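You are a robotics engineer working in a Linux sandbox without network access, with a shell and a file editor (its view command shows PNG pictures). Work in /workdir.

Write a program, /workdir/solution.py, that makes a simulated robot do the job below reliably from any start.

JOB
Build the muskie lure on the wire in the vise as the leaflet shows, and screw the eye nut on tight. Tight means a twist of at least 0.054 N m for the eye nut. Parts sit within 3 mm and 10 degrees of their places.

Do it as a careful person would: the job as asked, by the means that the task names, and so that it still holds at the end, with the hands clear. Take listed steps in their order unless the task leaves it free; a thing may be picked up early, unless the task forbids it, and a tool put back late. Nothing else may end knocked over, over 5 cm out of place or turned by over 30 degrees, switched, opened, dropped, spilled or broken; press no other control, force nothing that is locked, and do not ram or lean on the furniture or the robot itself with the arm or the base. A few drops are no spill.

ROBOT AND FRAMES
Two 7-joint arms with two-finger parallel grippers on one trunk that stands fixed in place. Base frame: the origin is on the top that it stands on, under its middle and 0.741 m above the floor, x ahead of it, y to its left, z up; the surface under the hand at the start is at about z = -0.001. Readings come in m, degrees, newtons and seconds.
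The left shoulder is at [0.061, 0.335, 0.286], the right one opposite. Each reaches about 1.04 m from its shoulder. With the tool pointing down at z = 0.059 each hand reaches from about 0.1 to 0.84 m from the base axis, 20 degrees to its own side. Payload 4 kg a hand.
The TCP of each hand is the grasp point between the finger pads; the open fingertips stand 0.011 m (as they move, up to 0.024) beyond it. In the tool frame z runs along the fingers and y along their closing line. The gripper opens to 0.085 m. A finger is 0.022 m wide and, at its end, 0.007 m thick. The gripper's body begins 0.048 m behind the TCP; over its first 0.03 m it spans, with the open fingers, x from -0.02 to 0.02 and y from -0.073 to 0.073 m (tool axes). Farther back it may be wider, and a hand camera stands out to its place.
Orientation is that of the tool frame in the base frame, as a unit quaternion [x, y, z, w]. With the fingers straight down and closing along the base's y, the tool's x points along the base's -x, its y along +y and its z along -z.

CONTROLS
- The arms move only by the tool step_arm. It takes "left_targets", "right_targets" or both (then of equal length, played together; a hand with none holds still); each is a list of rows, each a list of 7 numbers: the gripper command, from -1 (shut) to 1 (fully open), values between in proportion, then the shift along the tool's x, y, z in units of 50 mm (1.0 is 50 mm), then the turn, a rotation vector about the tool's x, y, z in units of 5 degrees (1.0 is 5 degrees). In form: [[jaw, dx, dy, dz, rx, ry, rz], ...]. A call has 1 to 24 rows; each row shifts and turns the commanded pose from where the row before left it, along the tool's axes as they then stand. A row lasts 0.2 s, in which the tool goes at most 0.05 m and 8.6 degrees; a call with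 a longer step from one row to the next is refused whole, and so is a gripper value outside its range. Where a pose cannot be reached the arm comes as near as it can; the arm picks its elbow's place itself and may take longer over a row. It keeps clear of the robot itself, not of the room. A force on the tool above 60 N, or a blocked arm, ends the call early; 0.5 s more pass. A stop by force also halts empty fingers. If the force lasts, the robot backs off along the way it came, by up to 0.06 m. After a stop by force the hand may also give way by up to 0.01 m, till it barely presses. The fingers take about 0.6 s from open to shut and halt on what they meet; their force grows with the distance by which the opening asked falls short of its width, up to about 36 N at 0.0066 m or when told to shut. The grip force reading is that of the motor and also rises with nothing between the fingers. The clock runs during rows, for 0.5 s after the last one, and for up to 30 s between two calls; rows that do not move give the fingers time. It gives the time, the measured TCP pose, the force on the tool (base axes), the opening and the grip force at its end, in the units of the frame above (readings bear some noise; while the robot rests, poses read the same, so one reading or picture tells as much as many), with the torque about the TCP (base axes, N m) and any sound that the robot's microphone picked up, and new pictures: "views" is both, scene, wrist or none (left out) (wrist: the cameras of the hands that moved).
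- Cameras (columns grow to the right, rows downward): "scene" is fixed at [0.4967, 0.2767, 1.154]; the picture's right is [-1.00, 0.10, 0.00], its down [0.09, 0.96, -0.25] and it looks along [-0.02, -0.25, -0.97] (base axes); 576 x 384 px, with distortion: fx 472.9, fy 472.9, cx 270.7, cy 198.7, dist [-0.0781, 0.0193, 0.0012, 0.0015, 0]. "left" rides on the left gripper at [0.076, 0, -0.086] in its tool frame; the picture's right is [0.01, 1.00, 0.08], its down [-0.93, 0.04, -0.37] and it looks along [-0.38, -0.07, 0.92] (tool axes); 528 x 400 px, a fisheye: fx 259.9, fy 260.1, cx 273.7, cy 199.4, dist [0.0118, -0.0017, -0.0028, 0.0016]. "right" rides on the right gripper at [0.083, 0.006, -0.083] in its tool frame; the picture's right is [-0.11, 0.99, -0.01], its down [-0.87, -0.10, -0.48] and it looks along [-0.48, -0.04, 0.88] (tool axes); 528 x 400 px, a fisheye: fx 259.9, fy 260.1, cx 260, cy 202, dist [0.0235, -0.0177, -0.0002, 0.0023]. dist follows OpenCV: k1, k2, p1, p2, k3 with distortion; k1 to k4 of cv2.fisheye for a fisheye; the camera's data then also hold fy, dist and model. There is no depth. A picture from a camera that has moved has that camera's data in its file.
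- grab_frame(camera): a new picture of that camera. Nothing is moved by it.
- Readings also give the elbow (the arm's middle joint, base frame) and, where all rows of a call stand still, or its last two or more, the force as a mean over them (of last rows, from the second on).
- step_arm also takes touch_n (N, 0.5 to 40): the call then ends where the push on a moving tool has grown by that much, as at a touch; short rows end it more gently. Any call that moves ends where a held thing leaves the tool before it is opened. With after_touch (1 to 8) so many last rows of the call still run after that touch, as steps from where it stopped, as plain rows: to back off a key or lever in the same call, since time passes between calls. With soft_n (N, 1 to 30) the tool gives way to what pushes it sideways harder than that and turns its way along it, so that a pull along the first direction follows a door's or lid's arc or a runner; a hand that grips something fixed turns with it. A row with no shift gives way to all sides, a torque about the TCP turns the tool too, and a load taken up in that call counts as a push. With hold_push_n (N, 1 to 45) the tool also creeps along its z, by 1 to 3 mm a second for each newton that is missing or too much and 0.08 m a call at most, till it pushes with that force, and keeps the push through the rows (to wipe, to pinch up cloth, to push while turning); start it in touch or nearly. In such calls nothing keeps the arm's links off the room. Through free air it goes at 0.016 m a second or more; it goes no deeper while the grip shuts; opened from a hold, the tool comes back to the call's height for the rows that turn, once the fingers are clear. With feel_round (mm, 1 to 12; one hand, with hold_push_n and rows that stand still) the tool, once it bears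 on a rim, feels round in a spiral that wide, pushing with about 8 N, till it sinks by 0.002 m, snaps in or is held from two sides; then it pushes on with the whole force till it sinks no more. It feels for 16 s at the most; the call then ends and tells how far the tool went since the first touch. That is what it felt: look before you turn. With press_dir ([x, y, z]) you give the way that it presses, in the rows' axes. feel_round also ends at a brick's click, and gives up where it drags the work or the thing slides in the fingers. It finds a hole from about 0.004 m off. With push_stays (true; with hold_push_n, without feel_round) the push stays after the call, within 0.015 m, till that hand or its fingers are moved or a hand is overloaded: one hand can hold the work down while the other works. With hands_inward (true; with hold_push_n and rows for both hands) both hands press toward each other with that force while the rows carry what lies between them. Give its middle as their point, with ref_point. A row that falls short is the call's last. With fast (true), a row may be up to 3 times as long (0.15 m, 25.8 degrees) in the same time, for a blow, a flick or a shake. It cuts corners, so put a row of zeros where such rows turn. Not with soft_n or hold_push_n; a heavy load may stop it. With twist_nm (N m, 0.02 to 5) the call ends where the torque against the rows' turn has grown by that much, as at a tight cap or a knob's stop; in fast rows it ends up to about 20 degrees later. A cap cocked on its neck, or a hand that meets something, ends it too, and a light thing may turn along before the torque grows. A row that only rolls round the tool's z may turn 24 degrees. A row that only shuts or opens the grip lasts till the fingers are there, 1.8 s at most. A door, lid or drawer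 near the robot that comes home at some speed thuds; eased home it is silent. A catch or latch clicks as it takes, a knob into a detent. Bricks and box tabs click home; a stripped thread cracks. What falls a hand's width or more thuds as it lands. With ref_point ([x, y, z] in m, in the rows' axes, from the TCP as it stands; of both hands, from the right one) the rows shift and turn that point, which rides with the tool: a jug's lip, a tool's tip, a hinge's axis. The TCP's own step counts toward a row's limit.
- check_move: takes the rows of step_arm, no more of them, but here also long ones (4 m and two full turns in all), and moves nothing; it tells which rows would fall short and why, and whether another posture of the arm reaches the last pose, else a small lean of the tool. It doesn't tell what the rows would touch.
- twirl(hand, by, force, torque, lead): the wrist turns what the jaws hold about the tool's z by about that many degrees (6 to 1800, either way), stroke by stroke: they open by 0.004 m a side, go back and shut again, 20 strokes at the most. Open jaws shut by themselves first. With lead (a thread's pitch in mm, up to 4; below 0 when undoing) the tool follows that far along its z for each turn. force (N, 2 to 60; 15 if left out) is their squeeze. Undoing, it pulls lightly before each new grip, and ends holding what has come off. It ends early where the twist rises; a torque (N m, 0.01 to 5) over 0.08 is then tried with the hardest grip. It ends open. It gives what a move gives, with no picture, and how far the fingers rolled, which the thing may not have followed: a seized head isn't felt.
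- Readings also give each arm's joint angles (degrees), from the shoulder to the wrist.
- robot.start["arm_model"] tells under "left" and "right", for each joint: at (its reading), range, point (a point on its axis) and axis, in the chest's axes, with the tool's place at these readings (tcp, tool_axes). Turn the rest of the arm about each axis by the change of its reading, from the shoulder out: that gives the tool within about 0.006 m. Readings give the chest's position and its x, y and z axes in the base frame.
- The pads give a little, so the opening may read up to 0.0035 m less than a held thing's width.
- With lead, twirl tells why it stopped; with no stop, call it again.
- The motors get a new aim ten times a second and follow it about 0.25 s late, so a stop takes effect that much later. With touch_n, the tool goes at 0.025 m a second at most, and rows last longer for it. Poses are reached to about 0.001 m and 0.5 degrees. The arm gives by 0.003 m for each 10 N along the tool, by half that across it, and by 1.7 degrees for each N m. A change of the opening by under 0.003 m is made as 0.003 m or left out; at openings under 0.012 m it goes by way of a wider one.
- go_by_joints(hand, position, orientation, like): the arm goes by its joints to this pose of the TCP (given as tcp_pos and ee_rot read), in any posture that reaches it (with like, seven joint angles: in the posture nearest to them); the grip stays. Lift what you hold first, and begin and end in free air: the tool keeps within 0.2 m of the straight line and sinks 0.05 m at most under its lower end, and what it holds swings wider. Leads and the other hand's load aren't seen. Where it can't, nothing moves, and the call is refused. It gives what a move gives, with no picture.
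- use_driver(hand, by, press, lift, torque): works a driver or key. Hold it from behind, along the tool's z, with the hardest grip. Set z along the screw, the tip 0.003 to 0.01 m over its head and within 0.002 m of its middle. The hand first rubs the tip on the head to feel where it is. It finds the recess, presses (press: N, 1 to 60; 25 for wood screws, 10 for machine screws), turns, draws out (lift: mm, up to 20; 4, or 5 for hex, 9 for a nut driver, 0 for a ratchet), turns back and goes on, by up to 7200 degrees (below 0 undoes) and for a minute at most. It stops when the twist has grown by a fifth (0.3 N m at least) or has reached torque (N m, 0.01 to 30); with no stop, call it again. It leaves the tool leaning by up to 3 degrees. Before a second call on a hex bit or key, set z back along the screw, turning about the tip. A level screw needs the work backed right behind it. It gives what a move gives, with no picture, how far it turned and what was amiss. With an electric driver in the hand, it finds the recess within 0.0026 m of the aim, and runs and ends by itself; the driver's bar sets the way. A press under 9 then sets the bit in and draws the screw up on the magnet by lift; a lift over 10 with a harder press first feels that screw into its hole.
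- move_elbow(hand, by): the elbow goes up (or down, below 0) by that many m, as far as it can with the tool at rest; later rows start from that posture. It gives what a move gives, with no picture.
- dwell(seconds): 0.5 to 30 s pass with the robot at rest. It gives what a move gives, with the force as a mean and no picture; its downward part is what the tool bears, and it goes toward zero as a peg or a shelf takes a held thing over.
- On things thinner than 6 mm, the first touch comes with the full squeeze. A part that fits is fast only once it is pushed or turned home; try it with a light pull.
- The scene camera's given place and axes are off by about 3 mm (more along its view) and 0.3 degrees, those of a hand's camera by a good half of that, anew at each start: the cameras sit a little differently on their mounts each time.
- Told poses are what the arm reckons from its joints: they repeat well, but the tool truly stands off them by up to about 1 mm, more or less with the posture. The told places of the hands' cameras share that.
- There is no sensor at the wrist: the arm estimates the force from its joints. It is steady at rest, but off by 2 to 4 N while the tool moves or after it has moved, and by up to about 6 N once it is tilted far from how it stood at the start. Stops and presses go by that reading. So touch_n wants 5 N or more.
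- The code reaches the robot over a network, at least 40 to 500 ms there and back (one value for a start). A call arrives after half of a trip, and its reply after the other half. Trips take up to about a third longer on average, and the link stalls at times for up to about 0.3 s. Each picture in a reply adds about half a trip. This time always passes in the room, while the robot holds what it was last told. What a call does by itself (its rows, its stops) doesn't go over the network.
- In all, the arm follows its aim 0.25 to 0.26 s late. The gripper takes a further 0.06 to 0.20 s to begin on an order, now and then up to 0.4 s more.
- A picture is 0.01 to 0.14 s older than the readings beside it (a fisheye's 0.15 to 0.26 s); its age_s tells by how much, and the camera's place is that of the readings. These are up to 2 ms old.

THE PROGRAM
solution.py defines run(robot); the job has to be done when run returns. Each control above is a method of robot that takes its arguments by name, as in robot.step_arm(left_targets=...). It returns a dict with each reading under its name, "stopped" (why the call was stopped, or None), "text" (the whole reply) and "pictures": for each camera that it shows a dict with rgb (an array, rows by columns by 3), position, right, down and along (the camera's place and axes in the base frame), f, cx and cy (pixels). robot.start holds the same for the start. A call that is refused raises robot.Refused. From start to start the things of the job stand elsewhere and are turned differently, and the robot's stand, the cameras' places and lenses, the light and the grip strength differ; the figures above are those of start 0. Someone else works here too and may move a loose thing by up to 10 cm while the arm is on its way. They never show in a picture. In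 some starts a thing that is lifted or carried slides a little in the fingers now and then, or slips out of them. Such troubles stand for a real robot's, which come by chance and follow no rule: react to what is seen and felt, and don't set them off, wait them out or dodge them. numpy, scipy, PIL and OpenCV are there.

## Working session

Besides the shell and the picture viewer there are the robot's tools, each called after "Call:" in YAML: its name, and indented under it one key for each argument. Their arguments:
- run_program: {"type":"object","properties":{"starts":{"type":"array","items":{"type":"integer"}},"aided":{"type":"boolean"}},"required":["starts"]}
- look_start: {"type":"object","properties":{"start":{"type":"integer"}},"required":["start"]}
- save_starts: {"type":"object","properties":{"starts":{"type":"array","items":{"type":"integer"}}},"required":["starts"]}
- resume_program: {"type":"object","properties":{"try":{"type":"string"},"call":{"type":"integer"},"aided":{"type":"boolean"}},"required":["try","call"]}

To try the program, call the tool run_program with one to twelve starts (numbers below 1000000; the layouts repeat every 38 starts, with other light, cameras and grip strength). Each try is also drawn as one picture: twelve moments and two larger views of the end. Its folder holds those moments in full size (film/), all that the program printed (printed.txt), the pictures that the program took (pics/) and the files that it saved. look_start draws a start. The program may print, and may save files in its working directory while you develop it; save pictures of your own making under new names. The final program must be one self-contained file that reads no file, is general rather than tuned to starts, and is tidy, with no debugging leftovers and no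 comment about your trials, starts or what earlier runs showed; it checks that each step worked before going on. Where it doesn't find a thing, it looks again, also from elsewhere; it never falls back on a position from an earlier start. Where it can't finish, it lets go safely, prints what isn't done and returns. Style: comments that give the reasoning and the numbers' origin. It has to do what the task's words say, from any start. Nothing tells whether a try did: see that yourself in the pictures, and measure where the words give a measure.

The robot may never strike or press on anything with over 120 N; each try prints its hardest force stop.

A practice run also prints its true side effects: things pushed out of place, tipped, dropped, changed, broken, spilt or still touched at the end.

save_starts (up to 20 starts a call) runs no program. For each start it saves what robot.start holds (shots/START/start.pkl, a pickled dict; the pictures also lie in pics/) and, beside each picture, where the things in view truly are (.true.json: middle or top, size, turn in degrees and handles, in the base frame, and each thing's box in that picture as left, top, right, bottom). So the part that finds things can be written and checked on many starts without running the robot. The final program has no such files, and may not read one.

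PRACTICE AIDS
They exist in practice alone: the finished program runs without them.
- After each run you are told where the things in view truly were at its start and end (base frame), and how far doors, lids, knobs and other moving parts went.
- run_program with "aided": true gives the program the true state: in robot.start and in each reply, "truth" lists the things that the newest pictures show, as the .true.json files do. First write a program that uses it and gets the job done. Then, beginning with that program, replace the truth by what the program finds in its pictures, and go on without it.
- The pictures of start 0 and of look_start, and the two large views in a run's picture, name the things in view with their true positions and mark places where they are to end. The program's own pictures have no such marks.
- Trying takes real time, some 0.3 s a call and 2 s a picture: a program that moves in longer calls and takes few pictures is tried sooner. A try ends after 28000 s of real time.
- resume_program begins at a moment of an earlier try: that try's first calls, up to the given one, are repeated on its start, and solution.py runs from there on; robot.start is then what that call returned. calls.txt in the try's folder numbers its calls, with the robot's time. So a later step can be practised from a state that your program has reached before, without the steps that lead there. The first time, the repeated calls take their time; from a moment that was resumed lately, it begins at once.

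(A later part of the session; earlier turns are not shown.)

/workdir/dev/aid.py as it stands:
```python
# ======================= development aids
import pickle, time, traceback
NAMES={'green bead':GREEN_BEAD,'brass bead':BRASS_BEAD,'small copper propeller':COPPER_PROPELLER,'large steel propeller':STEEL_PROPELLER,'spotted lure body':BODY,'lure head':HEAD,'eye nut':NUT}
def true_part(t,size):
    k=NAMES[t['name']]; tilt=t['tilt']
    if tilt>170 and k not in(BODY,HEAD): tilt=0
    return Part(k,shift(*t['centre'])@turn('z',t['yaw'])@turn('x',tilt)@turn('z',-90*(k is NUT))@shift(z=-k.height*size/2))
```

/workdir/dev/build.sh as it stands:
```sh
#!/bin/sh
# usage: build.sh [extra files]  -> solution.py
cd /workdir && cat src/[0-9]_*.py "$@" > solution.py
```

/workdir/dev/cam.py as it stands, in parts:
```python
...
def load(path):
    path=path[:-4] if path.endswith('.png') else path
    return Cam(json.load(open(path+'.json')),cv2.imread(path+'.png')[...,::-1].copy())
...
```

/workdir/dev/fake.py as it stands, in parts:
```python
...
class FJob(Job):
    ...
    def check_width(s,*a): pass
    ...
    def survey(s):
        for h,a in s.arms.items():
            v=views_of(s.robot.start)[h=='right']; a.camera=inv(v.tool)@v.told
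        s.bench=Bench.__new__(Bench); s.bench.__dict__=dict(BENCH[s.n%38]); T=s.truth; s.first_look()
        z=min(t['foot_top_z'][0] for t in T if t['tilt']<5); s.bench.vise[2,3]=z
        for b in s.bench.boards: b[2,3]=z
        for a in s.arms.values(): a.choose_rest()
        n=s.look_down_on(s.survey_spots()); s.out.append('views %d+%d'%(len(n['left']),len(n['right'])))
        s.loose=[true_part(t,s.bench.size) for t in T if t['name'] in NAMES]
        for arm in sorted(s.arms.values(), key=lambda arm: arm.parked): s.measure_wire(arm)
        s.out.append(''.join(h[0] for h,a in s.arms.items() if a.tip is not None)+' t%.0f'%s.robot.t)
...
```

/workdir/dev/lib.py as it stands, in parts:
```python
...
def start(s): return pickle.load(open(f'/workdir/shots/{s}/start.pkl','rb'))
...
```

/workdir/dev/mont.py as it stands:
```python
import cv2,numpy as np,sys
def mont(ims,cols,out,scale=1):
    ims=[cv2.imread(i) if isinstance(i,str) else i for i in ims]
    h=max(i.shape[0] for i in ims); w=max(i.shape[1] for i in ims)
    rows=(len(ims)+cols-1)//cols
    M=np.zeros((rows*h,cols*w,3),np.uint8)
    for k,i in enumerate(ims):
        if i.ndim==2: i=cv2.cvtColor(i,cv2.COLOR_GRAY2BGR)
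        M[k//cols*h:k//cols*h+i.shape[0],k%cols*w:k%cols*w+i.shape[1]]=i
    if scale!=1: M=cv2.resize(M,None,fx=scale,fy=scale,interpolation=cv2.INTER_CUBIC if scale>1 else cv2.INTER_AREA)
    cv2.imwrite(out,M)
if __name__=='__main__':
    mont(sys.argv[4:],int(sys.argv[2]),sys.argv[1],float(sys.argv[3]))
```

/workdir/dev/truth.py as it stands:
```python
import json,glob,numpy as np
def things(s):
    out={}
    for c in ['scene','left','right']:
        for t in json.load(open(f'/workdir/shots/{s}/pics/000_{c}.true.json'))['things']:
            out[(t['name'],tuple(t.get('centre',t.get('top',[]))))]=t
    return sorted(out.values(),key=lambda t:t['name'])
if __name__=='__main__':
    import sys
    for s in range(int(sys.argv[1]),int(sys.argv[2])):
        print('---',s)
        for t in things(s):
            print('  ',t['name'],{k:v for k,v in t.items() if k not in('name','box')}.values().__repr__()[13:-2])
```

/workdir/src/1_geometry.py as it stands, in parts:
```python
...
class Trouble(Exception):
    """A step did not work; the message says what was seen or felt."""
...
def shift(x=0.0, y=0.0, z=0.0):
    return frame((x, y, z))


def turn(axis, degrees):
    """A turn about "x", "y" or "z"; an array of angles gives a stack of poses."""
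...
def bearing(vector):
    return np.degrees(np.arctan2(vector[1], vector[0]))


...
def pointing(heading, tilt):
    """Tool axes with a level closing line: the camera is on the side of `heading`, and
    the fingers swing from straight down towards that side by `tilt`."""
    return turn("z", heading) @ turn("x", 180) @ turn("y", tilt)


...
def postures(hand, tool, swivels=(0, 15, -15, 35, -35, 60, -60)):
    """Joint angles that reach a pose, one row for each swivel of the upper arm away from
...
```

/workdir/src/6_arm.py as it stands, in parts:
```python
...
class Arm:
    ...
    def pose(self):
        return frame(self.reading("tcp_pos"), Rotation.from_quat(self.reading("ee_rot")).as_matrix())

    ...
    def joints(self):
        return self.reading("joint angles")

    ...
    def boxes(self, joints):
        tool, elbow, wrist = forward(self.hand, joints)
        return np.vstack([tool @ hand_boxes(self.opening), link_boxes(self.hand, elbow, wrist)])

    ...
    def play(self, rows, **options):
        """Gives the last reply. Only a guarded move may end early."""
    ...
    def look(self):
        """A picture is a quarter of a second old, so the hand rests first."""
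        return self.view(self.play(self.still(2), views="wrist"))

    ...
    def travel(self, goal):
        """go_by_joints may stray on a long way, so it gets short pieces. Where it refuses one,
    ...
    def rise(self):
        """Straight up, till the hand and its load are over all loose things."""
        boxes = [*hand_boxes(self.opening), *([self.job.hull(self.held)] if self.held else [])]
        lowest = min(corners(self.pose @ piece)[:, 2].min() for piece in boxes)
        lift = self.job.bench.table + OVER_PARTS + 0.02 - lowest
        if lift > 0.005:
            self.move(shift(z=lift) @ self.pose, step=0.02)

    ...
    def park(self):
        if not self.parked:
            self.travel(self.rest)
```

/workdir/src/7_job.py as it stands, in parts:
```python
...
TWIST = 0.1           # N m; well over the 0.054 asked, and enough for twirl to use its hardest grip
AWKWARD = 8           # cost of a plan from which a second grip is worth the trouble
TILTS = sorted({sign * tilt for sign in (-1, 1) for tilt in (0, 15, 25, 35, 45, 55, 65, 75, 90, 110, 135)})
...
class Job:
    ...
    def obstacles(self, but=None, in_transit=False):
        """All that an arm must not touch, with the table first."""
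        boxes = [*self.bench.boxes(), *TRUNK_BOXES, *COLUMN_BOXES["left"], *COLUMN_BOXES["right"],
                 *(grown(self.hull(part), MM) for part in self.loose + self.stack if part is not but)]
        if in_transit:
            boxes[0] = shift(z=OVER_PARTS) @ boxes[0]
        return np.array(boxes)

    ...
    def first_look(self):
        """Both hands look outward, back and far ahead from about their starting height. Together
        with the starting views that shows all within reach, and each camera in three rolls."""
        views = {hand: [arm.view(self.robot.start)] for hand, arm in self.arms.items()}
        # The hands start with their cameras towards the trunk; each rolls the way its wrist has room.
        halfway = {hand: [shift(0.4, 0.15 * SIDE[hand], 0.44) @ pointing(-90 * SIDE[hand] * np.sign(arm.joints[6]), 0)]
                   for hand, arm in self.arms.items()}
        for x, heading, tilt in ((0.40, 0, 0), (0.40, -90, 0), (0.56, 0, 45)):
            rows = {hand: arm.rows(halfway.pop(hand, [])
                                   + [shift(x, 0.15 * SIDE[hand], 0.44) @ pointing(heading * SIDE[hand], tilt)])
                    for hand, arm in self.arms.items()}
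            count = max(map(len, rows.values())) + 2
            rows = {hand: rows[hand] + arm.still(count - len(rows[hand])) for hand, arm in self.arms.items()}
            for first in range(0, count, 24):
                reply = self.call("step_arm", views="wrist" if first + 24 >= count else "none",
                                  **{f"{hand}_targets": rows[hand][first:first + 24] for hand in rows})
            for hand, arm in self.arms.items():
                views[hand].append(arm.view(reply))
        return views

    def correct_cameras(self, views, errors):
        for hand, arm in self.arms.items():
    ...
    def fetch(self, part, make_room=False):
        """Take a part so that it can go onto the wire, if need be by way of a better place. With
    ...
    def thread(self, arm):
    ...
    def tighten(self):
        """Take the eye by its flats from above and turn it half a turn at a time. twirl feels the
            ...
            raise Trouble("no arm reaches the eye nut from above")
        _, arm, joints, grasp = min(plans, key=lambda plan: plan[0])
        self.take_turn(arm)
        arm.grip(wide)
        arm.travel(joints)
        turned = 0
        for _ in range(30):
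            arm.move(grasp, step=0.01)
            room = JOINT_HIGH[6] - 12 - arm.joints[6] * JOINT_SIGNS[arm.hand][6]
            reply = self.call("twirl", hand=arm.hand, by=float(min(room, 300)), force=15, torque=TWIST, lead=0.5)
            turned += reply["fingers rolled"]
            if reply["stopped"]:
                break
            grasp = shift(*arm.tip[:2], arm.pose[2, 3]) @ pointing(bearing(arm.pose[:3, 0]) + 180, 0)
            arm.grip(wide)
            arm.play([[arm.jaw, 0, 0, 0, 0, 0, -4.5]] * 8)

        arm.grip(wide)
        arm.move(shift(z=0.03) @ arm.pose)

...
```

```bash
cd /workdir; ls runs; cat runs/013*/printed.txt | cut -c1-250 | head -40; cat runs/012*/printed.txt | cut -c1-250 | head -30; python - <<'E'
import sys; sys.path.insert(0,'dev')
exec(open("/workdir/dev/lib.py").read())
for s in (0,38,1,39):
    st=start(s); print(s,*[(np.round(st[h+'_tcp_pos'],2).tolist(),np.round(st[h+'_joint angles']).astype(int).tolist()) for h in SIDE])
    print([(t['name'][:6],t['centre'],t['yaw']) for t in things(s)][:4])
E
```

```text
003_start9
004_start9
005_start9
006_start9
007_start9
008_start9
009_start9
010_start9
011_start9
012_start9
013_start9
014_start0
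014_start15
014_start3
014_start6
(121.0, [0.207, 0.24]) [66.4, 6.2, 26.0, 112.5, -3.1, 62.0, -159.9] 61.6 0.0039
   EXTRA {'fingers rolled': 300.0, 'strokes': 2}
73.4 [20.1, 7.6, -25.4, 111.3, 3.5, 61.7, 132.4] [0.2958, 0.1085, 0.2457] [-0.005, 1.0, -0.002, 0.0] 0.0129 (-179.0, [0.207, 0.239])
   EXTRA {'fingers rolled': 500.0, 'strokes': 4}
130.3 [18.6, 7.3, -26.4, 111.8, 2.9, 61.1, 93.3] [0.2948, 0.1085, 0.2456] [-0.345, 0.938, -0.007, -0.003] 0.0129 (-140.0, [0.207, 0.239])
   EXTRA {'fingers rolled': 860.0, 'strokes': 6}
199.2 [-12.1, 52.3, -107.1, 110.7, 49.1, 89.9, 175.4] [0.2954, 0.1082, 0.2434] [0.765, 0.643, -0.001, 0.0] 0.0129 (80.0, [0.207, 0.239])
-21.0 [111.2, 25.6, 93.7, 113.9, -27.2, 70.2, 14.1]
[(14.6, -0.09, 3.9, 41.3), (15.3, -0.01, 3.9, 41.0), (15.9, 0.0, 3.9, 40.9), (16.6, 0.01, 3.9, 40.5), (17.1, 0.15, 3.9, 40.6), (17.8, 0.07, 3.9, 40.7), (18.5, 0.1, 3.9, 40.5), (19.2, 0.13, 3.9, 41.3), (20.1, 0.0, 3.9, 41.0), (20.6, -0.04, 3.9, 40.5),
(-15.2, -0.09, 3.9, 40.4) 21.0
   EXTRA {'fingers rolled': 76.0, 'strokes': 2}
STOP tw the twist at the wrist rose to the torque asked for
294.6 [111.2, 19.0, 87.1, 114.2, -20.9, 66.0, 18.9] 0.0328 -34.0
(18.8, 0.06, 3.9, 40.8) (-51.8, 0.0, 3.9, 40.7) 66.0
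   EXTRA {'fingers rolled': 134.0, 'strokes': 3}
STOP tw the twist at the wrist rose to the torque asked for
316.3 [110.9, 18.3, 85.8, 113.9, -19.8, 65.9, 4.7] 0.0129 -21.0
(4.7, 0.1, 3.9, 40.6) (-144.4, 0.0, 3.9, 40.0) 179.0
   EXTRA {'fingers rolled': 150.0, 'strokes': 2}
331.5 [111.6, 25.0, 93.3, 113.8, -26.5, 69.8, -36.5] 0.0129 28.0
STOP turn stopped in row 6 (left hand): the torque grew by the amount asked; the commanded pose is now the measured one
(-36.5, -0.28, 3.9, 40.6) (-24.1, -0.21, 3.9, 40.6) 9.0
0 ([0.36, 0.12, 0.38], [15, 8, -24, 86, 3, 87, 141]) ([0.33, -0.18, 0.46], [34, 0, 6, 78, 0, 102, 152])
[('brass ', [0.689, -0.081, 0.005], -142.0), ('brass ', [0.356, -0.089, 0.005], -89.0), ('eye nu', [0.817, -0.257, 0.005], -2.0), ('green ', [0.436, -0.132, 0.006], 153.0)]
38 ([0.36, 0.11, 0.37], [13, 10, -28, 85, 4, 87, 139]) ([0.33, -0.18, 0.44], [28, -1, 0, 82, 0, 99, 152])
[('brass ', [0.689, -0.08, 0.005], -142.0), ('brass ', [0.356, -0.088, 0.005], -89.0), ('eye nu', [0.817, -0.257, 0.005], -2.0), ('green ', [0.436, -0.132, 0.006], 153.0)]
1 ([0.29, 0.24, 0.42], [54, -11, 25, 94, 5, 96, 151]) ([0.38, -0.02, 0.45], [45, 20, 0, 57, 0, 104, 135])
[('brass ', [0.188, 0.206, -0.004], -125.0), ('brass ', [0.302, 0.061, -0.004], -107.0), ('eye nu', [0.277, 0.232, -0.004], 33.0), ('green ', [0.303, 0.098, -0.002], -67.0)]
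39 ([0.29, 0.24, 0.46], [54, -9, 25, 87, 4, 102, 152]) ([0.38, -0.02, 0.46], [46, 20, 2, 54, -1, 107, 136])
[('brass ', [0.188, 0.206, -0.004], -125.0), ('brass ', [0.302, 0.061, -0.004], -107.0), ('eye nu', [0.277, 0.232, -0.004], 33.0), ('green ', [0.303, 0.098, -0.002], -67.0)]
```

```bash
cd /workdir; ls runs/014_start0 runs/014_start0/pics; cat runs/014_start0/calls.txt | head; cat runs/014_start0/pics/*left.json | head -c 900; du -sh runs; python - <<'E'
import pickle,numpy as np,cv2,glob
L=pickle.load(open('/workdir/runs/014_start0/log.pkl','rb'))
for t,r in L[:2]:
    print(t,[k for k in r], {h:[k for k in p] for h,p in r.get('pictures',{}).items()})
print(L[1][1]['truth'][:2])
f=sorted(glob.glob('/workdir/runs/014_start0/pics/*left.png'))
print([abs(cv2.imread(x)[...,::-1].astype(int)-L[1][1]['pictures']['left']['rgb']).max() for x in f])
E
```

```text
runs/014_start0:
calls.txt
film
film.png
log.pkl
pics
printed.txt
solution.py

runs/014_start0/pics:
000_left.json
000_left.png
000_right.json
000_right.png
000_scene.json
000_scene.png
001_left.json
001_left.png
001_right.json
001_right.png
002_left.json
002_left.png
002_right.json
002_right.png
004_left.json
004_left.png
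004_right.json
004_right.png
1 3.6 s step_arm
2 7.8 s step_arm
3 11.0 s step_arm
{"position": [0.2805, 0.1157, 0.4618], "right": [-0.011, 0.9968, -0.0794], "down": [0.9262, 0.0401, 0.3747], "along": [0.3766, -0.0694, -0.9238], "f": 259.9, "cx": 273.7, "cy": 199.4, "fy": 260.1, "dist": [0.0118, -0.0017, -0.0028, 0.0016], "model": "fisheye", "age_s": 0.215}{"position": [0.3507, 0.0731, 0.5271], "right": [-0.9968, -0.0102, -0.0791], "down": [-0.0393, 0.9265, 0.3744], "along": [0.0695, 0.3763, -0.9239], "f": 259.9, "cx": 273.7, "cy": 199.4, "fy": 260.1, "dist": [0.0118, -0.0017, -0.0028, 0.0016], "model": "fisheye", "age_s": 0.225}{"position": [0.4276, 0.1512, 0.5262], "right": [0.0082, -0.9971, -0.0765], "down": [-0.9256, -0.0366, 0.3767], "along": [-0.3784, 0.0677, -0.9231], "f": 259.9, "cx": 273.7, "cy": 199.4, "fy": 260.1, "dist": [0.0118, -0.0017, -0.0028, 0.0016], "model": "fisheye", "age_s": 0.218}{"position": [0.4135, 0.1503, 0.5556], "right": [0.0647, -0.9967, -193M	runs
start ['stopped', 'text', 'time', 'left_tcp_pos', 'left_ee_rot', 'left_contact_force', 'left_moment', 'left_opening', 'left_grip_force', 'left_joint angles', 'left_elbow', 'right_tcp_pos', 'right_ee_rot', 'right_contact_force', 'right_moment', 'right_opening', 'right_grip_force', 'right_joint angles', 'right_elbow', 'chest position', 'chest axes', 'truth', 'pictures', 'arm_model'] {'scene': ['position', 'right', 'down', 'along', 'f', 'cx', 'cy', 'fy', 'dist', 'model', 'age_s', 'rgb'], 'right': ['position', 'right', 'down', 'along', 'f', 'cx', 'cy', 'fy', 'dist', 'model', 'age_s', 'rgb'], 'left': ['position', 'right', 'down', 'along', 'f', 'cx', 'cy', 'fy', 'dist', 'model', 'age_s', 'rgb']}
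look ['stopped', 'text', 'time', 'left_tcp_pos', 'left_ee_rot', 'left_contact_force', 'left_mean force', 'left_moment', 'left_opening', 'left_grip_force', 'left_joint angles', 'left_elbow', 'right_tcp_pos', 'right_ee_rot', 'right_contact_force', 'right_mean force', 'right_moment', 'right_opening', 'right_grip_force', 'right_joint angles', 'right_elbow', "left joints allow a turn about the tool's z of", "right joints allow a turn about the tool's z of", 'chest position', 'chest axes', 'truth', 'pictures'] {'right': ['position', 'right', 'down', 'along', 'f', 'cx', 'cy', 'fy', 'dist', 'model', 'age_s', 'rgb'], 'left': ['position', 'right', 'down', 'along', 'f', 'cx', 'cy', 'fy', 'dist', 'model', 'age_s', 'rgb']}
[{'name': 'green bead', 'centre': [0.436, -0.132, 0.006], 'size': [0.017, 0.017, 0.014], 'yaw': 153.0, 'tilt': 0, 'foot_top_z': [-0.001, 0.014]}, {'name': 'small copper propeller', 'centre': [0.568, -0.031, 0.005], 'size': [0.054, 0.015, 0.012], 'yaw': -23.0, 'tilt': 0, 'foot_top_z': [-0.001, 0.012]}]
[np.int64(206), np.int64(0), np.int64(218), np.int64(201)]
```

```bash
cd /workdir && python - <<'E'
p='src/7_job.py'; s=open(p).read()
a=s.index("        # The hands start with their cameras"); b=s.index("        return views\n\n    def correct_cameras")
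s=s[:a]+'''        for x, heading, tilt in ((0.40, -90, 0), (0.40, 0, 0), (0.56, 0, 45)):
            for arm in sorted(self.arms.values(), key=lambda arm: arm.pose[1, 3] * SIDE[arm.hand]):
                side = SIDE[arm.hand]
                arm.travel(postures(arm.hand, shift(x, 0.16 * side, 0.44) @ pointing(heading * side, tilt))[0])
                views[arm.hand].append(arm.look())
'''+s[b:]
s=s.replace("boxes = [*self.bench.boxes(), *TRUNK_BOXES, *COLUMN_BOXES[\"left\"], *COLUMN_BOXES[\"right\"],","boxes = [*(self.bench.boxes() if self.bench else [UNSEEN]),\n                 *TRUNK_BOXES, *COLUMN_BOXES[\"left\"], *COLUMN_BOXES[\"right\"],")
s=s.replace("AWKWARD = 8 ","UNSEEN = box(2000, 2000, (-500, 190))   # keeps the hands over the leaflet till it has been found\nAWKWARD = 8 ")
s=s.replace('''            room = JOINT_HIGH[6] - 12 - arm.joints[6] * JOINT_SIGNS[arm.hand][6]
            reply = self.call("twirl", hand=arm.hand, by=float(min(room, 300)), force=15, torque=TWIST, lead=0.5)''','''            stroke = np.clip(100 - arm.joints[6] * JOINT_SIGNS[arm.hand][6], 30, 240)
            reply = self.call("twirl", hand=arm.hand, by=float(stroke), force=15, torque=TWIST, lead=0.5)''')
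s=s.replace('''            arm.play([[arm.jaw, 0, 0, 0, 0, 0, -4.5]] * 8)
''','''            arm.play([[arm.jaw, 0, 0, 0, 0, 0, -4.5]] * 8)
            grasp = grasp @ turn("z", -180)
''')
open(p,'w').write(s)
E
cat > dev/rec.py <<'E'
# ---- recorder
_LOG=open('log.pkl','wb')
def note(tag,x): pickle.dump((tag,x),_LOG); _LOG.flush()
TRUTH={}
def _truth(r):
    for t in r.get('truth') or []:
        k=t['name']
        if k=='brass bead':
            old=[n for n in (k+'0',k+'1') if n in TRUTH]
            d={n:norm(np.subtract(TRUTH[n]['centre'],t['centre'])) for n in old}
            k=min(d,key=d.get) if d and (min(d.values())<.02 or len(d)==2) else k+str(len(d))
            if d and min(d.values())>.02 and t['centre'][2]>.03: continue
        TRUTH[k]=t
_call=Job.call
def call(s,control,**k):
    if not TRUTH: _truth(s.robot.start)
    r=_call(s,control,**k); _truth(r)
    who='/'.join(f.name for f in traceback.extract_stack() if f.name in Job.__dict__ and f.name not in('call','build'))
    note('call',dict(who=who,control=control,args=k,reply=r,held={h:(a.held.kind.name,a.held.pose) for h,a in s.arms.items() if a.held},wanted=s.wanted and (s.wanted.kind.name,s.wanted.pose),nstack=len(s.stack)))
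    odd={a:b for a,b in r.items() if 'out of reach' in a or a in('heard','fingers rolled') or (a=='stopped' and b)}
    if odd: print('  %.0f'%r['time'],who,str(odd)[:170])
    return r
Job.call=call
_survey=Job.survey
def survey(s):
    note('start',s.robot.start)
    try: _survey(s)
    finally:
        note('bench',dict(bench=s.bench.__dict__,err={h:a.mount_error for h,a in s.arms.items()},tip={h:a.tip for h,a in s.arms.items()},truth=dict(TRUTH),loose=[(p.kind.name,p.pose) for p in s.loose]))
    print('survey %.0f'%s.readings['time'],'size %.3f table %.4f'%(s.bench.size,s.bench.table),'vise',s.bench.vise[:2,3].round(4),'%.1f'%bearing(s.bench.vise[:3,0]),[a.tip is not None and a.tip.round(4) for a in s.arms.values()])
Job.survey=survey
_pick=Job.pick
def pick(s,part,g,*a):
    print('%.0f pick'%s.readings['time'],part.kind.name,g.arm.hand,g[1:]); return _pick(s,part,g,*a)
Job.pick=pick
E
cat > dev/aided1.py <<'E'
class AJob(Job):
    def find_parts(s,v): return [true_part(t,s.bench.size) for t in TRUTH.values() if t['name'] in NAMES]
    def relocate(s,v,part):
        c=[true_part(t,s.bench.size) for t in s.readings['truth'] if NAMES.get(t['name']) is part.kind]
        if c:
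            p=min(c,key=lambda p:norm((p.pose-part.pose)[:3,3])); d=norm((p.pose-part.pose)[:3,3]); part.pose=p.pose
            if d>.01: raise Trouble('moved %.3f'%d)
    def check_hold(s,arm): arm.look(); s.check_width(arm)
    def check_seated(s,arm,part):
        arm.look()
        print('   seated',[(t['centre'],t['yaw'],t['tilt']) for t in s.readings['truth'] if NAMES.get(t['name']) is part.kind],'exp %.4f'%(part.pose[2,3]+part.kind.height/2*s.bench.size))
def run(robot):
    j=AJob(robot); j.survey()
    for part in list(j.loose):
        if part.kind is not LURE[0] and norm((part.pose - j.bench.vise)[:2, 3]) < 0.06:
            try: j.fetch(part, make_room=True)
            except Trouble as e: print('TROUBLE',e)
    for k in LURE+[NUT]:
        for attempt in range(2):
            try: j.thread(j.fetch(next(p for p in j.loose if p.kind is k))); break
            except (Trouble,StopIteration) as e:
                print('TROUBLE',e)
                for a in j.arms.values(): a.rise(); a.held=None
                if 'moved' not in str(e): break
    if j.stack[-1].kind is NUT: j.tighten()
    for a in j.arms.values(): a.park()
E
dev/build.sh dev/aid.py dev/rec.py dev/aided1.py; cd dev; sed -i 's/s.bench=Bench.__new__(Bench); s.bench.__dict__=dict(BENCH\[s.n%38\]); T=s.truth; s.first_look()/s.first_look(); s.bench=Bench.__new__(Bench); s.bench.__dict__=dict(BENCH[s.n%38]); T=s.truth/' fake.py; python fake.py 20 23 34 36 | cut -c1-60
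```

```text
20 views 7+0 lr t136 | !!no arm can take the green bead to t
23 views 6+1 lr t132 | gre:R45(5.3)f35 cop:L45(5.5)f18 bra:R
34 views 0+8 lr t129 | gre:L55(6.1) !!no arm can take the co
36 views 5+3 lr t176 | gre:L-45(7.4) cop:L45(7.8)f35 bra:R45
```

```bash
cd /workdir && sed -i '/grasp = grasp @ turn("z", -180)/d' src/7_job.py && dev/build.sh dev/aid.py dev/rec.py dev/aided1.py
```

```text
(no output)
```

Call:
run_program:
  starts: [3,9,27,31]
  aided: true

```text
start 3: the program crashed; ended at 507 s after 272 calls; force stops 0; side effects: mp nut is still touched; picture: runs/015_start3/film.png
truly, at the start (base frame, m): green bead middle [0.615, 0.013, -0.002], turned 113.0 degrees; small copper propeller middle [0.332, -0.219, -0.003], turned 129.0 degrees; brass bead middle [0.373, -0.167, -0.004], turned 37.0 degrees; spotted lure body middle [0.378, -0.013, 0.024], turned -119.0 degrees; brass bead middle [0.588, -0.133, 0.01], turned 11.0 degrees; lure head middle [0.477, 0.002, 0.005], turned -30.0 degrees; large steel propeller middle [0.688, -0.005, -0.003], turned 177.0 degrees; eye nut middle [0.432, -0.042, -0.004], turned 127.0 degrees; peg board middle [0.222, -0.024, 0.002], turned 5.0 degrees
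truly, at the end (base frame, m): green bead middle [0.425, -0.106, 0.037], turned 68.0 degrees; small copper propeller middle [0.425, -0.106, 0.049], turned 174.0 degrees; brass bead middle [0.426, -0.106, 0.06], turned 45.0 degrees; spotted lure body middle [0.425, -0.106, 0.098], turned -117.0 degrees; brass bead middle [0.426, -0.105, 0.136], turned -18.0 degrees; lure head middle [0.426, -0.105, 0.155], turned -36.0 degrees; large steel propeller middle [0.425, -0.106, 0.175], turned 173.0 degrees; eye nut middle [0.426, -0.106, 0.2], turned 82.0 degrees; peg board middle [0.222, -0.024, 0.002], turned 5.0 degrees; peg board middle [0.599, -0.151, 0.011], turned -19.0 degrees
[0.425, -0.106, 0.05], 174.0, 0)] exp 0.0485
280 pick brass bead left (330, 45)
   seated [([0.426, -0.106, 0.06], 45.0, 0), ([0.588, -0.133, 0.01], 11.0, 0)] exp 0.0592
314 pick spotted body right (195, 0)
   seated [([0.425, -0.106, 0.098], -117.0, 0)] exp 0.0968
363 pick brass bead left (285, 15)
   seated [([0.426, -0.106, 0.06], 45.0, 0), ([0.426, -0.105, 0.136], -18.0, 0)] exp 0.1345
399 pick red head left (300, 15)
   seated [([0.426, -0.105, 0.155], -36.0, 0)] exp 0.1536
426 pick steel propeller left (180, 25)
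  453 thread/find_tip {'stopped': "stopped in row 7 (left hand): the force on the tool changed by as much as was asked; the commanded pose now lies on the row's line, as far along as the tool 
  458 thread/find_tip {'stopped': "stopped in row 7 (left hand): the force on the tool changed by as much as was asked; the commanded pose now lies on the row's line, as far along as the tool 
  463 thread/find_tip {'stopped': "stopped in row 7 (left hand): the force on the tool changed by as much as was asked; the commanded pose now lies on the row's line, as far along as the tool 
   seated [([0.425, -0.106, 0.175], 173.0, 0)] exp 0.1731
473 pick eye nut left (180, -65)
  505 thread/find_tip {'stopped': "stopped in row 7 (left hand): the force on the tool changed by as much as was asked; the commanded pose now lies on the row's line, as far along as the tool 
  506 thread/find_tip {'stopped': 'stopped in row 1 (left hand): the held thing left the tool; the commanded pose is now the measured one'}
TROUBLE the left arm was stopped: stopped in row 1 (left hand): the held thing left the tool; the commanded pose is now the measured one
  507  {'stopped': 'stopped (left hand): the held thing left the tool; the commanded pose is now the measured one'}
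Traceback (most recent call last):
  File "solution.py", line 1260, in run
    for a in j.arms.values(): a.park()
                              ~~~~~~^^
  File "solution.py", line 820, in park
    self.travel(self.rest)
    ~~~~~~~~~~~^^^^^^^^^^^
  File "solution.py", line 802, in travel
    raise Trouble(f"the {self.hand} arm was stopped: {reply['stopped']}")
<run_path>.Trouble: the left arm was stopped: stopped (left hand): the held thing left the tool; the commanded pose is now the measured one

start 9: the program crashed; ended at 629 s after 325 calls; force stops 0; side effects: none; picture: runs/015_start9/film.png
truly, at the start (base frame, m): green bead middle [0.379, -0.12, 0.018], turned 14.0 degrees; small copper propeller middle [0.419, 0.147, 0.003], turned -103.0 degrees; brass bead middle [0.156, 0.162, 0.003], turned 47.0 degrees; spotted lure body middle [0.244, 0.067, 0.033], turned 135.0 degrees; brass bead middle [0.266, -0.087, 0.017], turned -162.0 degrees; lure head middle [0.375, 0.401, 0.027], turned -64.0 degrees; large steel propeller middle [0.353, 0.17, 0.003], turned -130.0 degrees; eye nut middle [0.398, 0.077, 0.002], turned -159.0 degrees; lure leaflet middle [0.538, -0.208, 0.128], turned -103.0 degrees; peg board middle [0.308, -0.126, 0.018], turned -104.0 degrees; peg board middle [0.336, 0.345, 0.008], turned -57.0 degrees
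truly, at the end (base frame, m): green bead middle [0.296, 0.108, 0.047], turned 62.0 degrees; small copper propeller middle [0.295, 0.109, 0.06], turned 77.0 degrees; brass bead middle [0.296, 0.109, 0.072], turned 8.0 degrees; spotted lure body middle [0.295, 0.108, 0.113], turned 154.0 degrees; brass bead middle [0.294, 0.108, 0.154], turned -157.0 degrees; lure head middle [0.296, 0.109, 0.175], turned -58.0 degrees; large steel propeller middle [0.295, 0.109, 0.196], turned 76.0 degrees; eye nut middle [0.295, 0.108, 0.223], turned -37.0 degrees; peg board middle [0.336, 0.345, 0.008], turned -57.0 degrees; peg board middle [0.308, -0.126, 0.018], turned -104.0 degrees; lure leaflet middle [0.538, -0.208, 0.128], turned -103.0 degrees
ne, as far along as the tool
  206 thread/find_tip {'stopped': "stopped in row 7 (right hand): the force on the tool changed by as much as was asked; the commanded pose now lies on the row's line, as far along as the tool
  211 thread/find_tip {'stopped': "stopped in row 6 (right hand): the force on the tool changed by as much as was asked; the commanded pose now lies on the row's line, as far along as the tool
   seated [([0.296, 0.108, 0.047], 62.0, 0)] exp 0.0453
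227 pick copper propeller left (180, 45)
TROUBLE moved 0.096
264 pick copper propeller left (0, 45)
   seated [([0.296, 0.109, 0.06], 77.0, 0)] exp 0.0585
315 pick brass bead right (150, 45)
   seated [([0.295, 0.109, 0.072], 8.0, 0), ([0.266, -0.087, 0.017], -162.0, 0)] exp 0.0701
376 pick spotted body right (45, -15)
  406 thread/find_tip {'stopped': "stopped in row 7 (right hand): the force on the tool changed by as much as was asked; the commanded pose now lies on the row's line, as far along as the tool
   seated [([0.295, 0.108, 0.113], 154.0, 0)] exp 0.1112
420 pick brass bead left (15, 25)
   seated [([0.295, 0.109, 0.072], 8.0, 0), ([0.294, 0.108, 0.154], -157.0, 0)] exp 0.1522
466 pick red head left (45, -25)
   seated [([0.296, 0.109, 0.175], -58.0, 0)] exp 0.1730
503 pick steel propeller left (0, 35)
   seated [([0.295, 0.109, 0.196], 76.0, 0)] exp 0.1943
551 pick eye nut left (180, -135)
593 pick eye nut left (180, -65)
  627 thread/find_tip {'stopped': "stopped in row 5 (left hand): the force on the tool changed by as much as was asked; the commanded pose now lies on the row's line, as far along as the tool 
TROUBLE the jaws read 0 mm, which is not the eye nut
  629  {'stopped': 'stopped (left hand): the held thing left the tool; the commanded pose is now the measured one'}
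Traceback (most recent call last):
  File "solution.py", line 1260, in run
    for a in j.arms.values(): a.park()
                              ~~~~~~^^
  File "solution.py", line 820, in park
    self.travel(self.rest)
    ~~~~~~~~~~~^^^^^^^^^^^
  File "solution.py", line 802, in travel
    raise Trouble(f"the {self.hand} arm was stopped: {reply['stopped']}")
<run_path>.Trouble: the left arm was stopped: stopped (left hand): the held thing left the tool; the commanded pose is now the measured one

start 27: the program ran to its end; ended at 539 s after 273 calls; force stops 0; side effects: none; picture: runs/015_start27/film.png
truly, at the start (base frame, m): green bead middle [0.433, -0.171, 0.001], turned -123.0 degrees; small copper propeller middle [0.147, 0.034, 0.013], turned 98.0 degrees; brass bead middle [0.336, 0.019, -0.001], turned 22.0 degrees; spotted lure body middle [0.737, 0.022, 0.027], turned 17.0 degrees; brass bead middle [0.528, -0.046, 0.012], turned -110.0 degrees; lure head middle [0.42, 0.081, 0.008], turned -162.0 degrees; large steel propeller middle [0.531, 0.161, 0.0], turned 75.0 degrees; eye nut middle [0.158, -0.152, -0.001], turned 139.0 degrees; lure leaflet middle [0.464, 0.366, 0.119], turned 18.0 degrees; peg board middle [0.202, 0.035, 0.005], turned 11.0 degrees; peg board middle [0.569, -0.079, 0.014], turned 24.0 degrees
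truly, at the end (base frame, m): green bead middle [0.398, -0.027, 0.04], turned -114.0 degrees; small copper propeller middle [0.399, -0.027, 0.052], turned 7.0 degrees; brass bead middle [0.399, -0.026, 0.062], turned 11.0 degrees; spotted lure body middle [0.398, -0.027, 0.1], turned -3.0 degrees; brass bead middle [0.399, -0.027, 0.138], turned -156.0 degrees; lure head middle [0.399, -0.027, 0.157], turned 177.0 degrees; large steel propeller middle [0.399, -0.027, 0.176], turned 12.0 degrees; eye nut middle [0.398, -0.027, 0.202], turned 92.0 degrees
w 7 (left hand): the force on the tool changed by as much as was asked; the commanded pose now lies on the row's line, as far along as the tool 
  300 thread/find_tip {'stopped': "stopped in row 6 (left hand): the force on the tool changed by as much as was asked; the commanded pose now lies on the row's line, as far along as the tool 
  305 thread/find_tip {'stopped': "stopped in row 6 (left hand): the force on the tool changed by as much as was asked; the commanded pose now lies on the row's line, as far along as the tool 
   seated [([0.399, -0.026, 0.063], 11.0, 0), ([0.528, -0.046, 0.012], -110.0, 0)] exp 0.0618
323 pick spotted body left (270, 45)
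  350 thread/find_tip {'stopped': "stopped in row 6 (left hand): the force on the tool changed by as much as was asked; the commanded pose now lies on the row's line, as far along as the tool 
  356 thread/find_tip {'stopped': "stopped in row 7 (left hand): the force on the tool changed by as much as was asked; the commanded pose now lies on the row's line, as far along as the tool 
  361 thread/find_tip {'stopped': "stopped in row 7 (left hand): the force on the tool changed by as much as was asked; the commanded pose now lies on the row's line, as far along as the tool 
  367 thread/find_tip {'stopped': "stopped in row 6 (left hand): the force on the tool changed by as much as was asked; the commanded pose now lies on the row's line, as far along as the tool 
  373 thread/find_tip {'stopped': "stopped in row 6 (left hand): the force on the tool changed by as much as was asked; the commanded pose now lies on the row's line, as far along as the tool 
   seated [([0.398, -0.027, 0.1], -3.0, 0)] exp 0.0991
390 pick brass bead left (165, 15)
   seated [([0.399, -0.026, 0.063], 11.0, 0), ([0.399, -0.027, 0.138], -156.0, 0)] exp 0.1364
430 pick red head left (210, 15)
   seated [([0.399, -0.027, 0.157], 177.0, 0)] exp 0.1553
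463 pick steel propeller left (0, 25)
   seated [([0.399, -0.027, 0.176], 12.0, 0)] exp 0.1747
493 pick eye nut left (180, -45)
  532 thread/find_tip {'stopped': "stopped in row 7 (left hand): the force on the tool changed by as much as was asked; the commanded pose now lies on the row's line, as far along as the tool 
  533 thread/find_tip {'stopped': 'stopped in row 1 (left hand): the held thing left the tool; the commanded pose is now the measured one'}
TROUBLE the left arm was stopped: stopped in row 1 (left hand): the held thing left the tool; the commanded pose is now the measured one

start 31: the program crashed; ended at 471 s after 249 calls; force stops 0; side effects: none; picture: runs/015_start31/film.png
truly, at the start (base frame, m): green bead middle [0.841, 0.021, 0.0], turned -109.0 degrees; small copper propeller middle [0.407, 0.009, -0.001], turned 108.0 degrees; brass bead middle [0.197, -0.037, 0.013], turned -56.0 degrees; spotted lure body middle [0.722, -0.211, 0.028], turned 161.0 degrees; brass bead middle [0.695, 0.022, -0.001], turned -83.0 degrees; lure head middle [0.555, 0.1, 0.008], turned 69.0 degrees; large steel propeller middle [0.533, -0.133, -0.001], turned -137.0 degrees; eye nut middle [0.433, -0.119, -0.001], turned -176.0 degrees; peg board middle [0.273, -0.031, 0.004], turned 5.0 degrees
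truly, at the end (base frame, m): small copper propeller middle [0.527, -0.043, 0.054], turned 1.0 degrees; spotted lure body middle [0.75, -0.238, 0.007], turned -146.0 degrees; brass bead middle [0.527, -0.042, 0.065], turned -104.0 degrees; lure head middle [0.527, -0.042, 0.085], turned 51.0 degrees; large steel propeller middle [0.528, -0.043, 0.106], turned 178.0 degrees; eye nut middle [0.586, 0.205, 0.001], turned -89.0 degrees; peg board middle [0.72, -0.091, 0.014], turned 1.0 degrees; peg board middle [0.273, -0.031, 0.004], turned 5.0 degrees; lure leaflet middle [0.792, 0.288, 0.129], turned -6.0 degrees
p 0.0534
243 pick brass bead right (210, 45)
  276 thread/bring_over_wire {'stopped': 'stopped (right hand): the held thing left the tool; the commanded pose is now the measured one', 'heard': 'thud'}
TROUBLE the right arm was stopped: stopped (right hand): the held thing left the tool; the commanded pose is now the measured one
276 pick spotted body left (195, 45)
  305 fetch/pick/pick {'stopped': 'stopped in row 6 (left hand): the held thing left the tool; the commanded pose is now the measured one', 'heard': 'thud'}
TROUBLE the left arm was stopped: stopped in row 6 (left hand): the held thing left the tool; the commanded pose is now the measured one
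305 pick brass bead right (45, 45)
   seated [([0.249, -0.017, 0.013], -75.0, 0), ([0.526, -0.043, 0.065], -103.0, 0)] exp 0.0645
349 pick red head right (270, 55)
   seated [([0.526, -0.043, 0.085], 51.0, 0)] exp 0.0844
382 pick steel propeller left (180, 25)
   seated [([0.528, -0.043, 0.106], 178.0, 0)] exp 0.1047
426 pick eye nut left (180, -90)
  458 thread/find_tip {'stopped': "stopped in row 7 (left hand): the force on the tool changed by as much as was asked; the commanded pose now lies on the row's line, as far along as the tool 
  464 thread/find_tip {'stopped': "stopped in row 6 (left hand): the force on the tool changed by as much as was asked; the commanded pose now lies on the row's line, as far along as the tool 
  468 thread/find_tip {'stopped': "stopped in row 5 (left hand): the force on the tool changed by as much as was asked; the commanded pose now lies on the row's line, as far along as the tool 
TROUBLE the jaws read 14 mm, which is not the eye nut
  471  {'stopped': 'stopped (left hand): the held thing left the tool; the commanded pose is now the measured one', 'heard': 'thud'}
Traceback (most recent call last):
  File "solution.py", line 1260, in run
    for a in j.arms.values(): a.park()
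                              ~~~~~~^^
  File "solution.py", line 820, in park
    self.travel(self.rest)
    ~~~~~~~~~~~^^^^^^^^^^^
  File "solution.py", line 802, in travel
    raise Trouble(f"the {self.hand} arm was stopped: {reply['stopped']}")
<run_path>.Trouble: the left arm was stopped: stopped (left hand): the held thing left the tool; the commanded pose is now the measured one
```

```bash
cd /workdir; for s in 3 9 27 31; do echo == $s; cut -c1-110 runs/015_start$s/printed.txt | grep -v "^  File\|^    [a-z~]" | sed 's/(.* hand): the force.*/touch/' | head -24; done
```

```text
== 3
survey 129 size 0.930 table -0.0092 vise [ 0.4258 -0.1061] 173.9 [array([ 0.4262, -0.1054,  0.1854]), array([ 
129 pick eye nut left (0, 65)
174 pick green bead right (210, 45)
   seated [([0.425, -0.106, 0.037], 68.0, 0)] exp 0.0364
226 pick copper propeller left (180, 55)
   seated [([0.425, -0.106, 0.05], 174.0, 0)] exp 0.0485
280 pick brass bead left (330, 45)
   seated [([0.426, -0.106, 0.06], 45.0, 0), ([0.588, -0.133, 0.01], 11.0, 0)] exp 0.0592
314 pick spotted body right (195, 0)
   seated [([0.425, -0.106, 0.098], -117.0, 0)] exp 0.0968
363 pick brass bead left (285, 15)
   seated [([0.426, -0.106, 0.06], 45.0, 0), ([0.426, -0.105, 0.136], -18.0, 0)] exp 0.1345
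399 pick red head left (300, 15)
   seated [([0.426, -0.105, 0.155], -36.0, 0)] exp 0.1536
426 pick steel propeller left (180, 25)
  453 thread/find_tip {'stopped': "stopped in row 7 touch
  458 thread/find_tip {'stopped': "stopped in row 7 touch
  463 thread/find_tip {'stopped': "stopped in row 7 touch
   seated [([0.425, -0.106, 0.175], 173.0, 0)] exp 0.1731
473 pick eye nut left (180, -65)
  505 thread/find_tip {'stopped': "stopped in row 7 touch
  506 thread/find_tip {'stopped': 'stopped in row 1 (left hand): the held thing left the tool; the commanded p
TROUBLE the left arm was stopped: stopped in row 1 (left hand): the held thing left the tool; the commanded po
  507  {'stopped': 'stopped (left hand): the held thing left the tool; the commanded pose is now the measured 
== 9
survey 144 size 1.013 table -0.0043 vise [0.2957 0.109 ] 77.1 [array([0.2957, 0.109 , 0.2073]), array([0.2965,
144 pick green bead right (90, 45)
  196 thread/find_tip {'stopped': "stopped in row 7 touch
  201 thread/find_tip {'stopped': "stopped in row 7 touch
  206 thread/find_tip {'stopped': "stopped in row 7 touch
  211 thread/find_tip {'stopped': "stopped in row 6 touch
   seated [([0.296, 0.108, 0.047], 62.0, 0)] exp 0.0453
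227 pick copper propeller left (180, 45)
TROUBLE moved 0.096
264 pick copper propeller left (0, 45)
   seated [([0.296, 0.109, 0.06], 77.0, 0)] exp 0.0585
315 pick brass bead right (150, 45)
   seated [([0.295, 0.109, 0.072], 8.0, 0), ([0.266, -0.087, 0.017], -162.0, 0)] exp 0.0701
376 pick spotted body right (45, -15)
  406 thread/find_tip {'stopped': "stopped in row 7 touch
   seated [([0.295, 0.108, 0.113], 154.0, 0)] exp 0.1112
420 pick brass bead left (15, 25)
   seated [([0.295, 0.109, 0.072], 8.0, 0), ([0.294, 0.108, 0.154], -157.0, 0)] exp 0.1522
466 pick red head left (45, -25)
   seated [([0.296, 0.109, 0.175], -58.0, 0)] exp 0.1730
503 pick steel propeller left (0, 35)
   seated [([0.295, 0.109, 0.196], 76.0, 0)] exp 0.1943
551 pick eye nut left (180, -135)
593 pick eye nut left (180, -65)
== 27
survey 142 size 0.921 table -0.0059 vise [ 0.3989 -0.0273] 12.4 [array([ 0.3996, -0.0269,  0.1868]), array([ 0
142 pick green bead left (150, 45)
   seated [([0.398, -0.027, 0.04], -114.0, 0)] exp 0.0392
196 pick copper propeller left (180, -45)
   seated [([0.399, -0.027, 0.052], 7.0, 0)] exp 0.0512
246 pick brass bead left (225, 45)
  283 thread/find_tip {'stopped': "stopped in row 7 touch
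  288 thread/find_tip {'stopped': "stopped in row 7 touch
  294 thread/find_tip {'stopped': "stopped in row 7 touch
  300 thread/find_tip {'stopped': "stopped in row 6 touch
  305 thread/find_tip {'stopped': "stopped in row 6 touch
   seated [([0.399, -0.026, 0.063], 11.0, 0), ([0.528, -0.046, 0.012], -110.0, 0)] exp 0.0618
323 pick spotted body left (270, 45)
  350 thread/find_tip {'stopped': "stopped in row 6 touch
  356 thread/find_tip {'stopped': "stopped in row 7 touch
  361 thread/find_tip {'stopped': "stopped in row 7 touch
  367 thread/find_tip {'stopped': "stopped in row 6 touch
  373 thread/find_tip {'stopped': "stopped in row 6 touch
   seated [([0.398, -0.027, 0.1], -3.0, 0)] exp 0.0991
390 pick brass bead left (165, 15)
   seated [([0.399, -0.026, 0.063], 11.0, 0), ([0.399, -0.027, 0.138], -156.0, 0)] exp 0.1364
430 pick red head left (210, 15)
   seated [([0.399, -0.027, 0.157], 177.0, 0)] exp 0.1553
463 pick steel propeller left (0, 25)
== 31
survey 130 size 0.967 table -0.0065 vise [ 0.5263 -0.0415] 2.3 [array([ 0.5273, -0.042 ,  0.1953]), array([ 0.
130 pick green bead right (165, 45)
   seated [([0.527, -0.043, 0.041], -85.0, 0)] exp 0.0408
178 pick copper propeller right (0, 45)
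TROUBLE moved 0.080
198 pick copper propeller right (0, 45)
   seated [([0.527, -0.043, 0.054], 1.0, 0)] exp 0.0534
243 pick brass bead right (210, 45)
  276 thread/bring_over_wire {'stopped': 'stopped (right hand): the held thing left the tool; the commanded po
TROUBLE the right arm was stopped: stopped (right hand): the held thing left the tool; the commanded pose is n
276 pick spotted body left (195, 45)
  305 fetch/pick/pick {'stopped': 'stopped in row 6 (left hand): the held thing left the tool; the commanded p
TROUBLE the left arm was stopped: stopped in row 6 (left hand): the held thing left the tool; the commanded po
305 pick brass bead right (45, 45)
   seated [([0.249, -0.017, 0.013], -75.0, 0), ([0.526, -0.043, 0.065], -103.0, 0)] exp 0.0645
349 pick red head right (270, 55)
   seated [([0.526, -0.043, 0.085], 51.0, 0)] exp 0.0844
382 pick steel propeller left (180, 25)
   seated [([0.528, -0.043, 0.106], 178.0, 0)] exp 0.1047
426 pick eye nut left (180, -90)
  458 thread/find_tip {'stopped': "stopped in row 7 touch
  464 thread/find_tip {'stopped': "stopped in row 6 touch
  468 thread/find_tip {'stopped': "stopped in row 5 touch
TROUBLE the jaws read 14 mm, which is not the eye nut
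```

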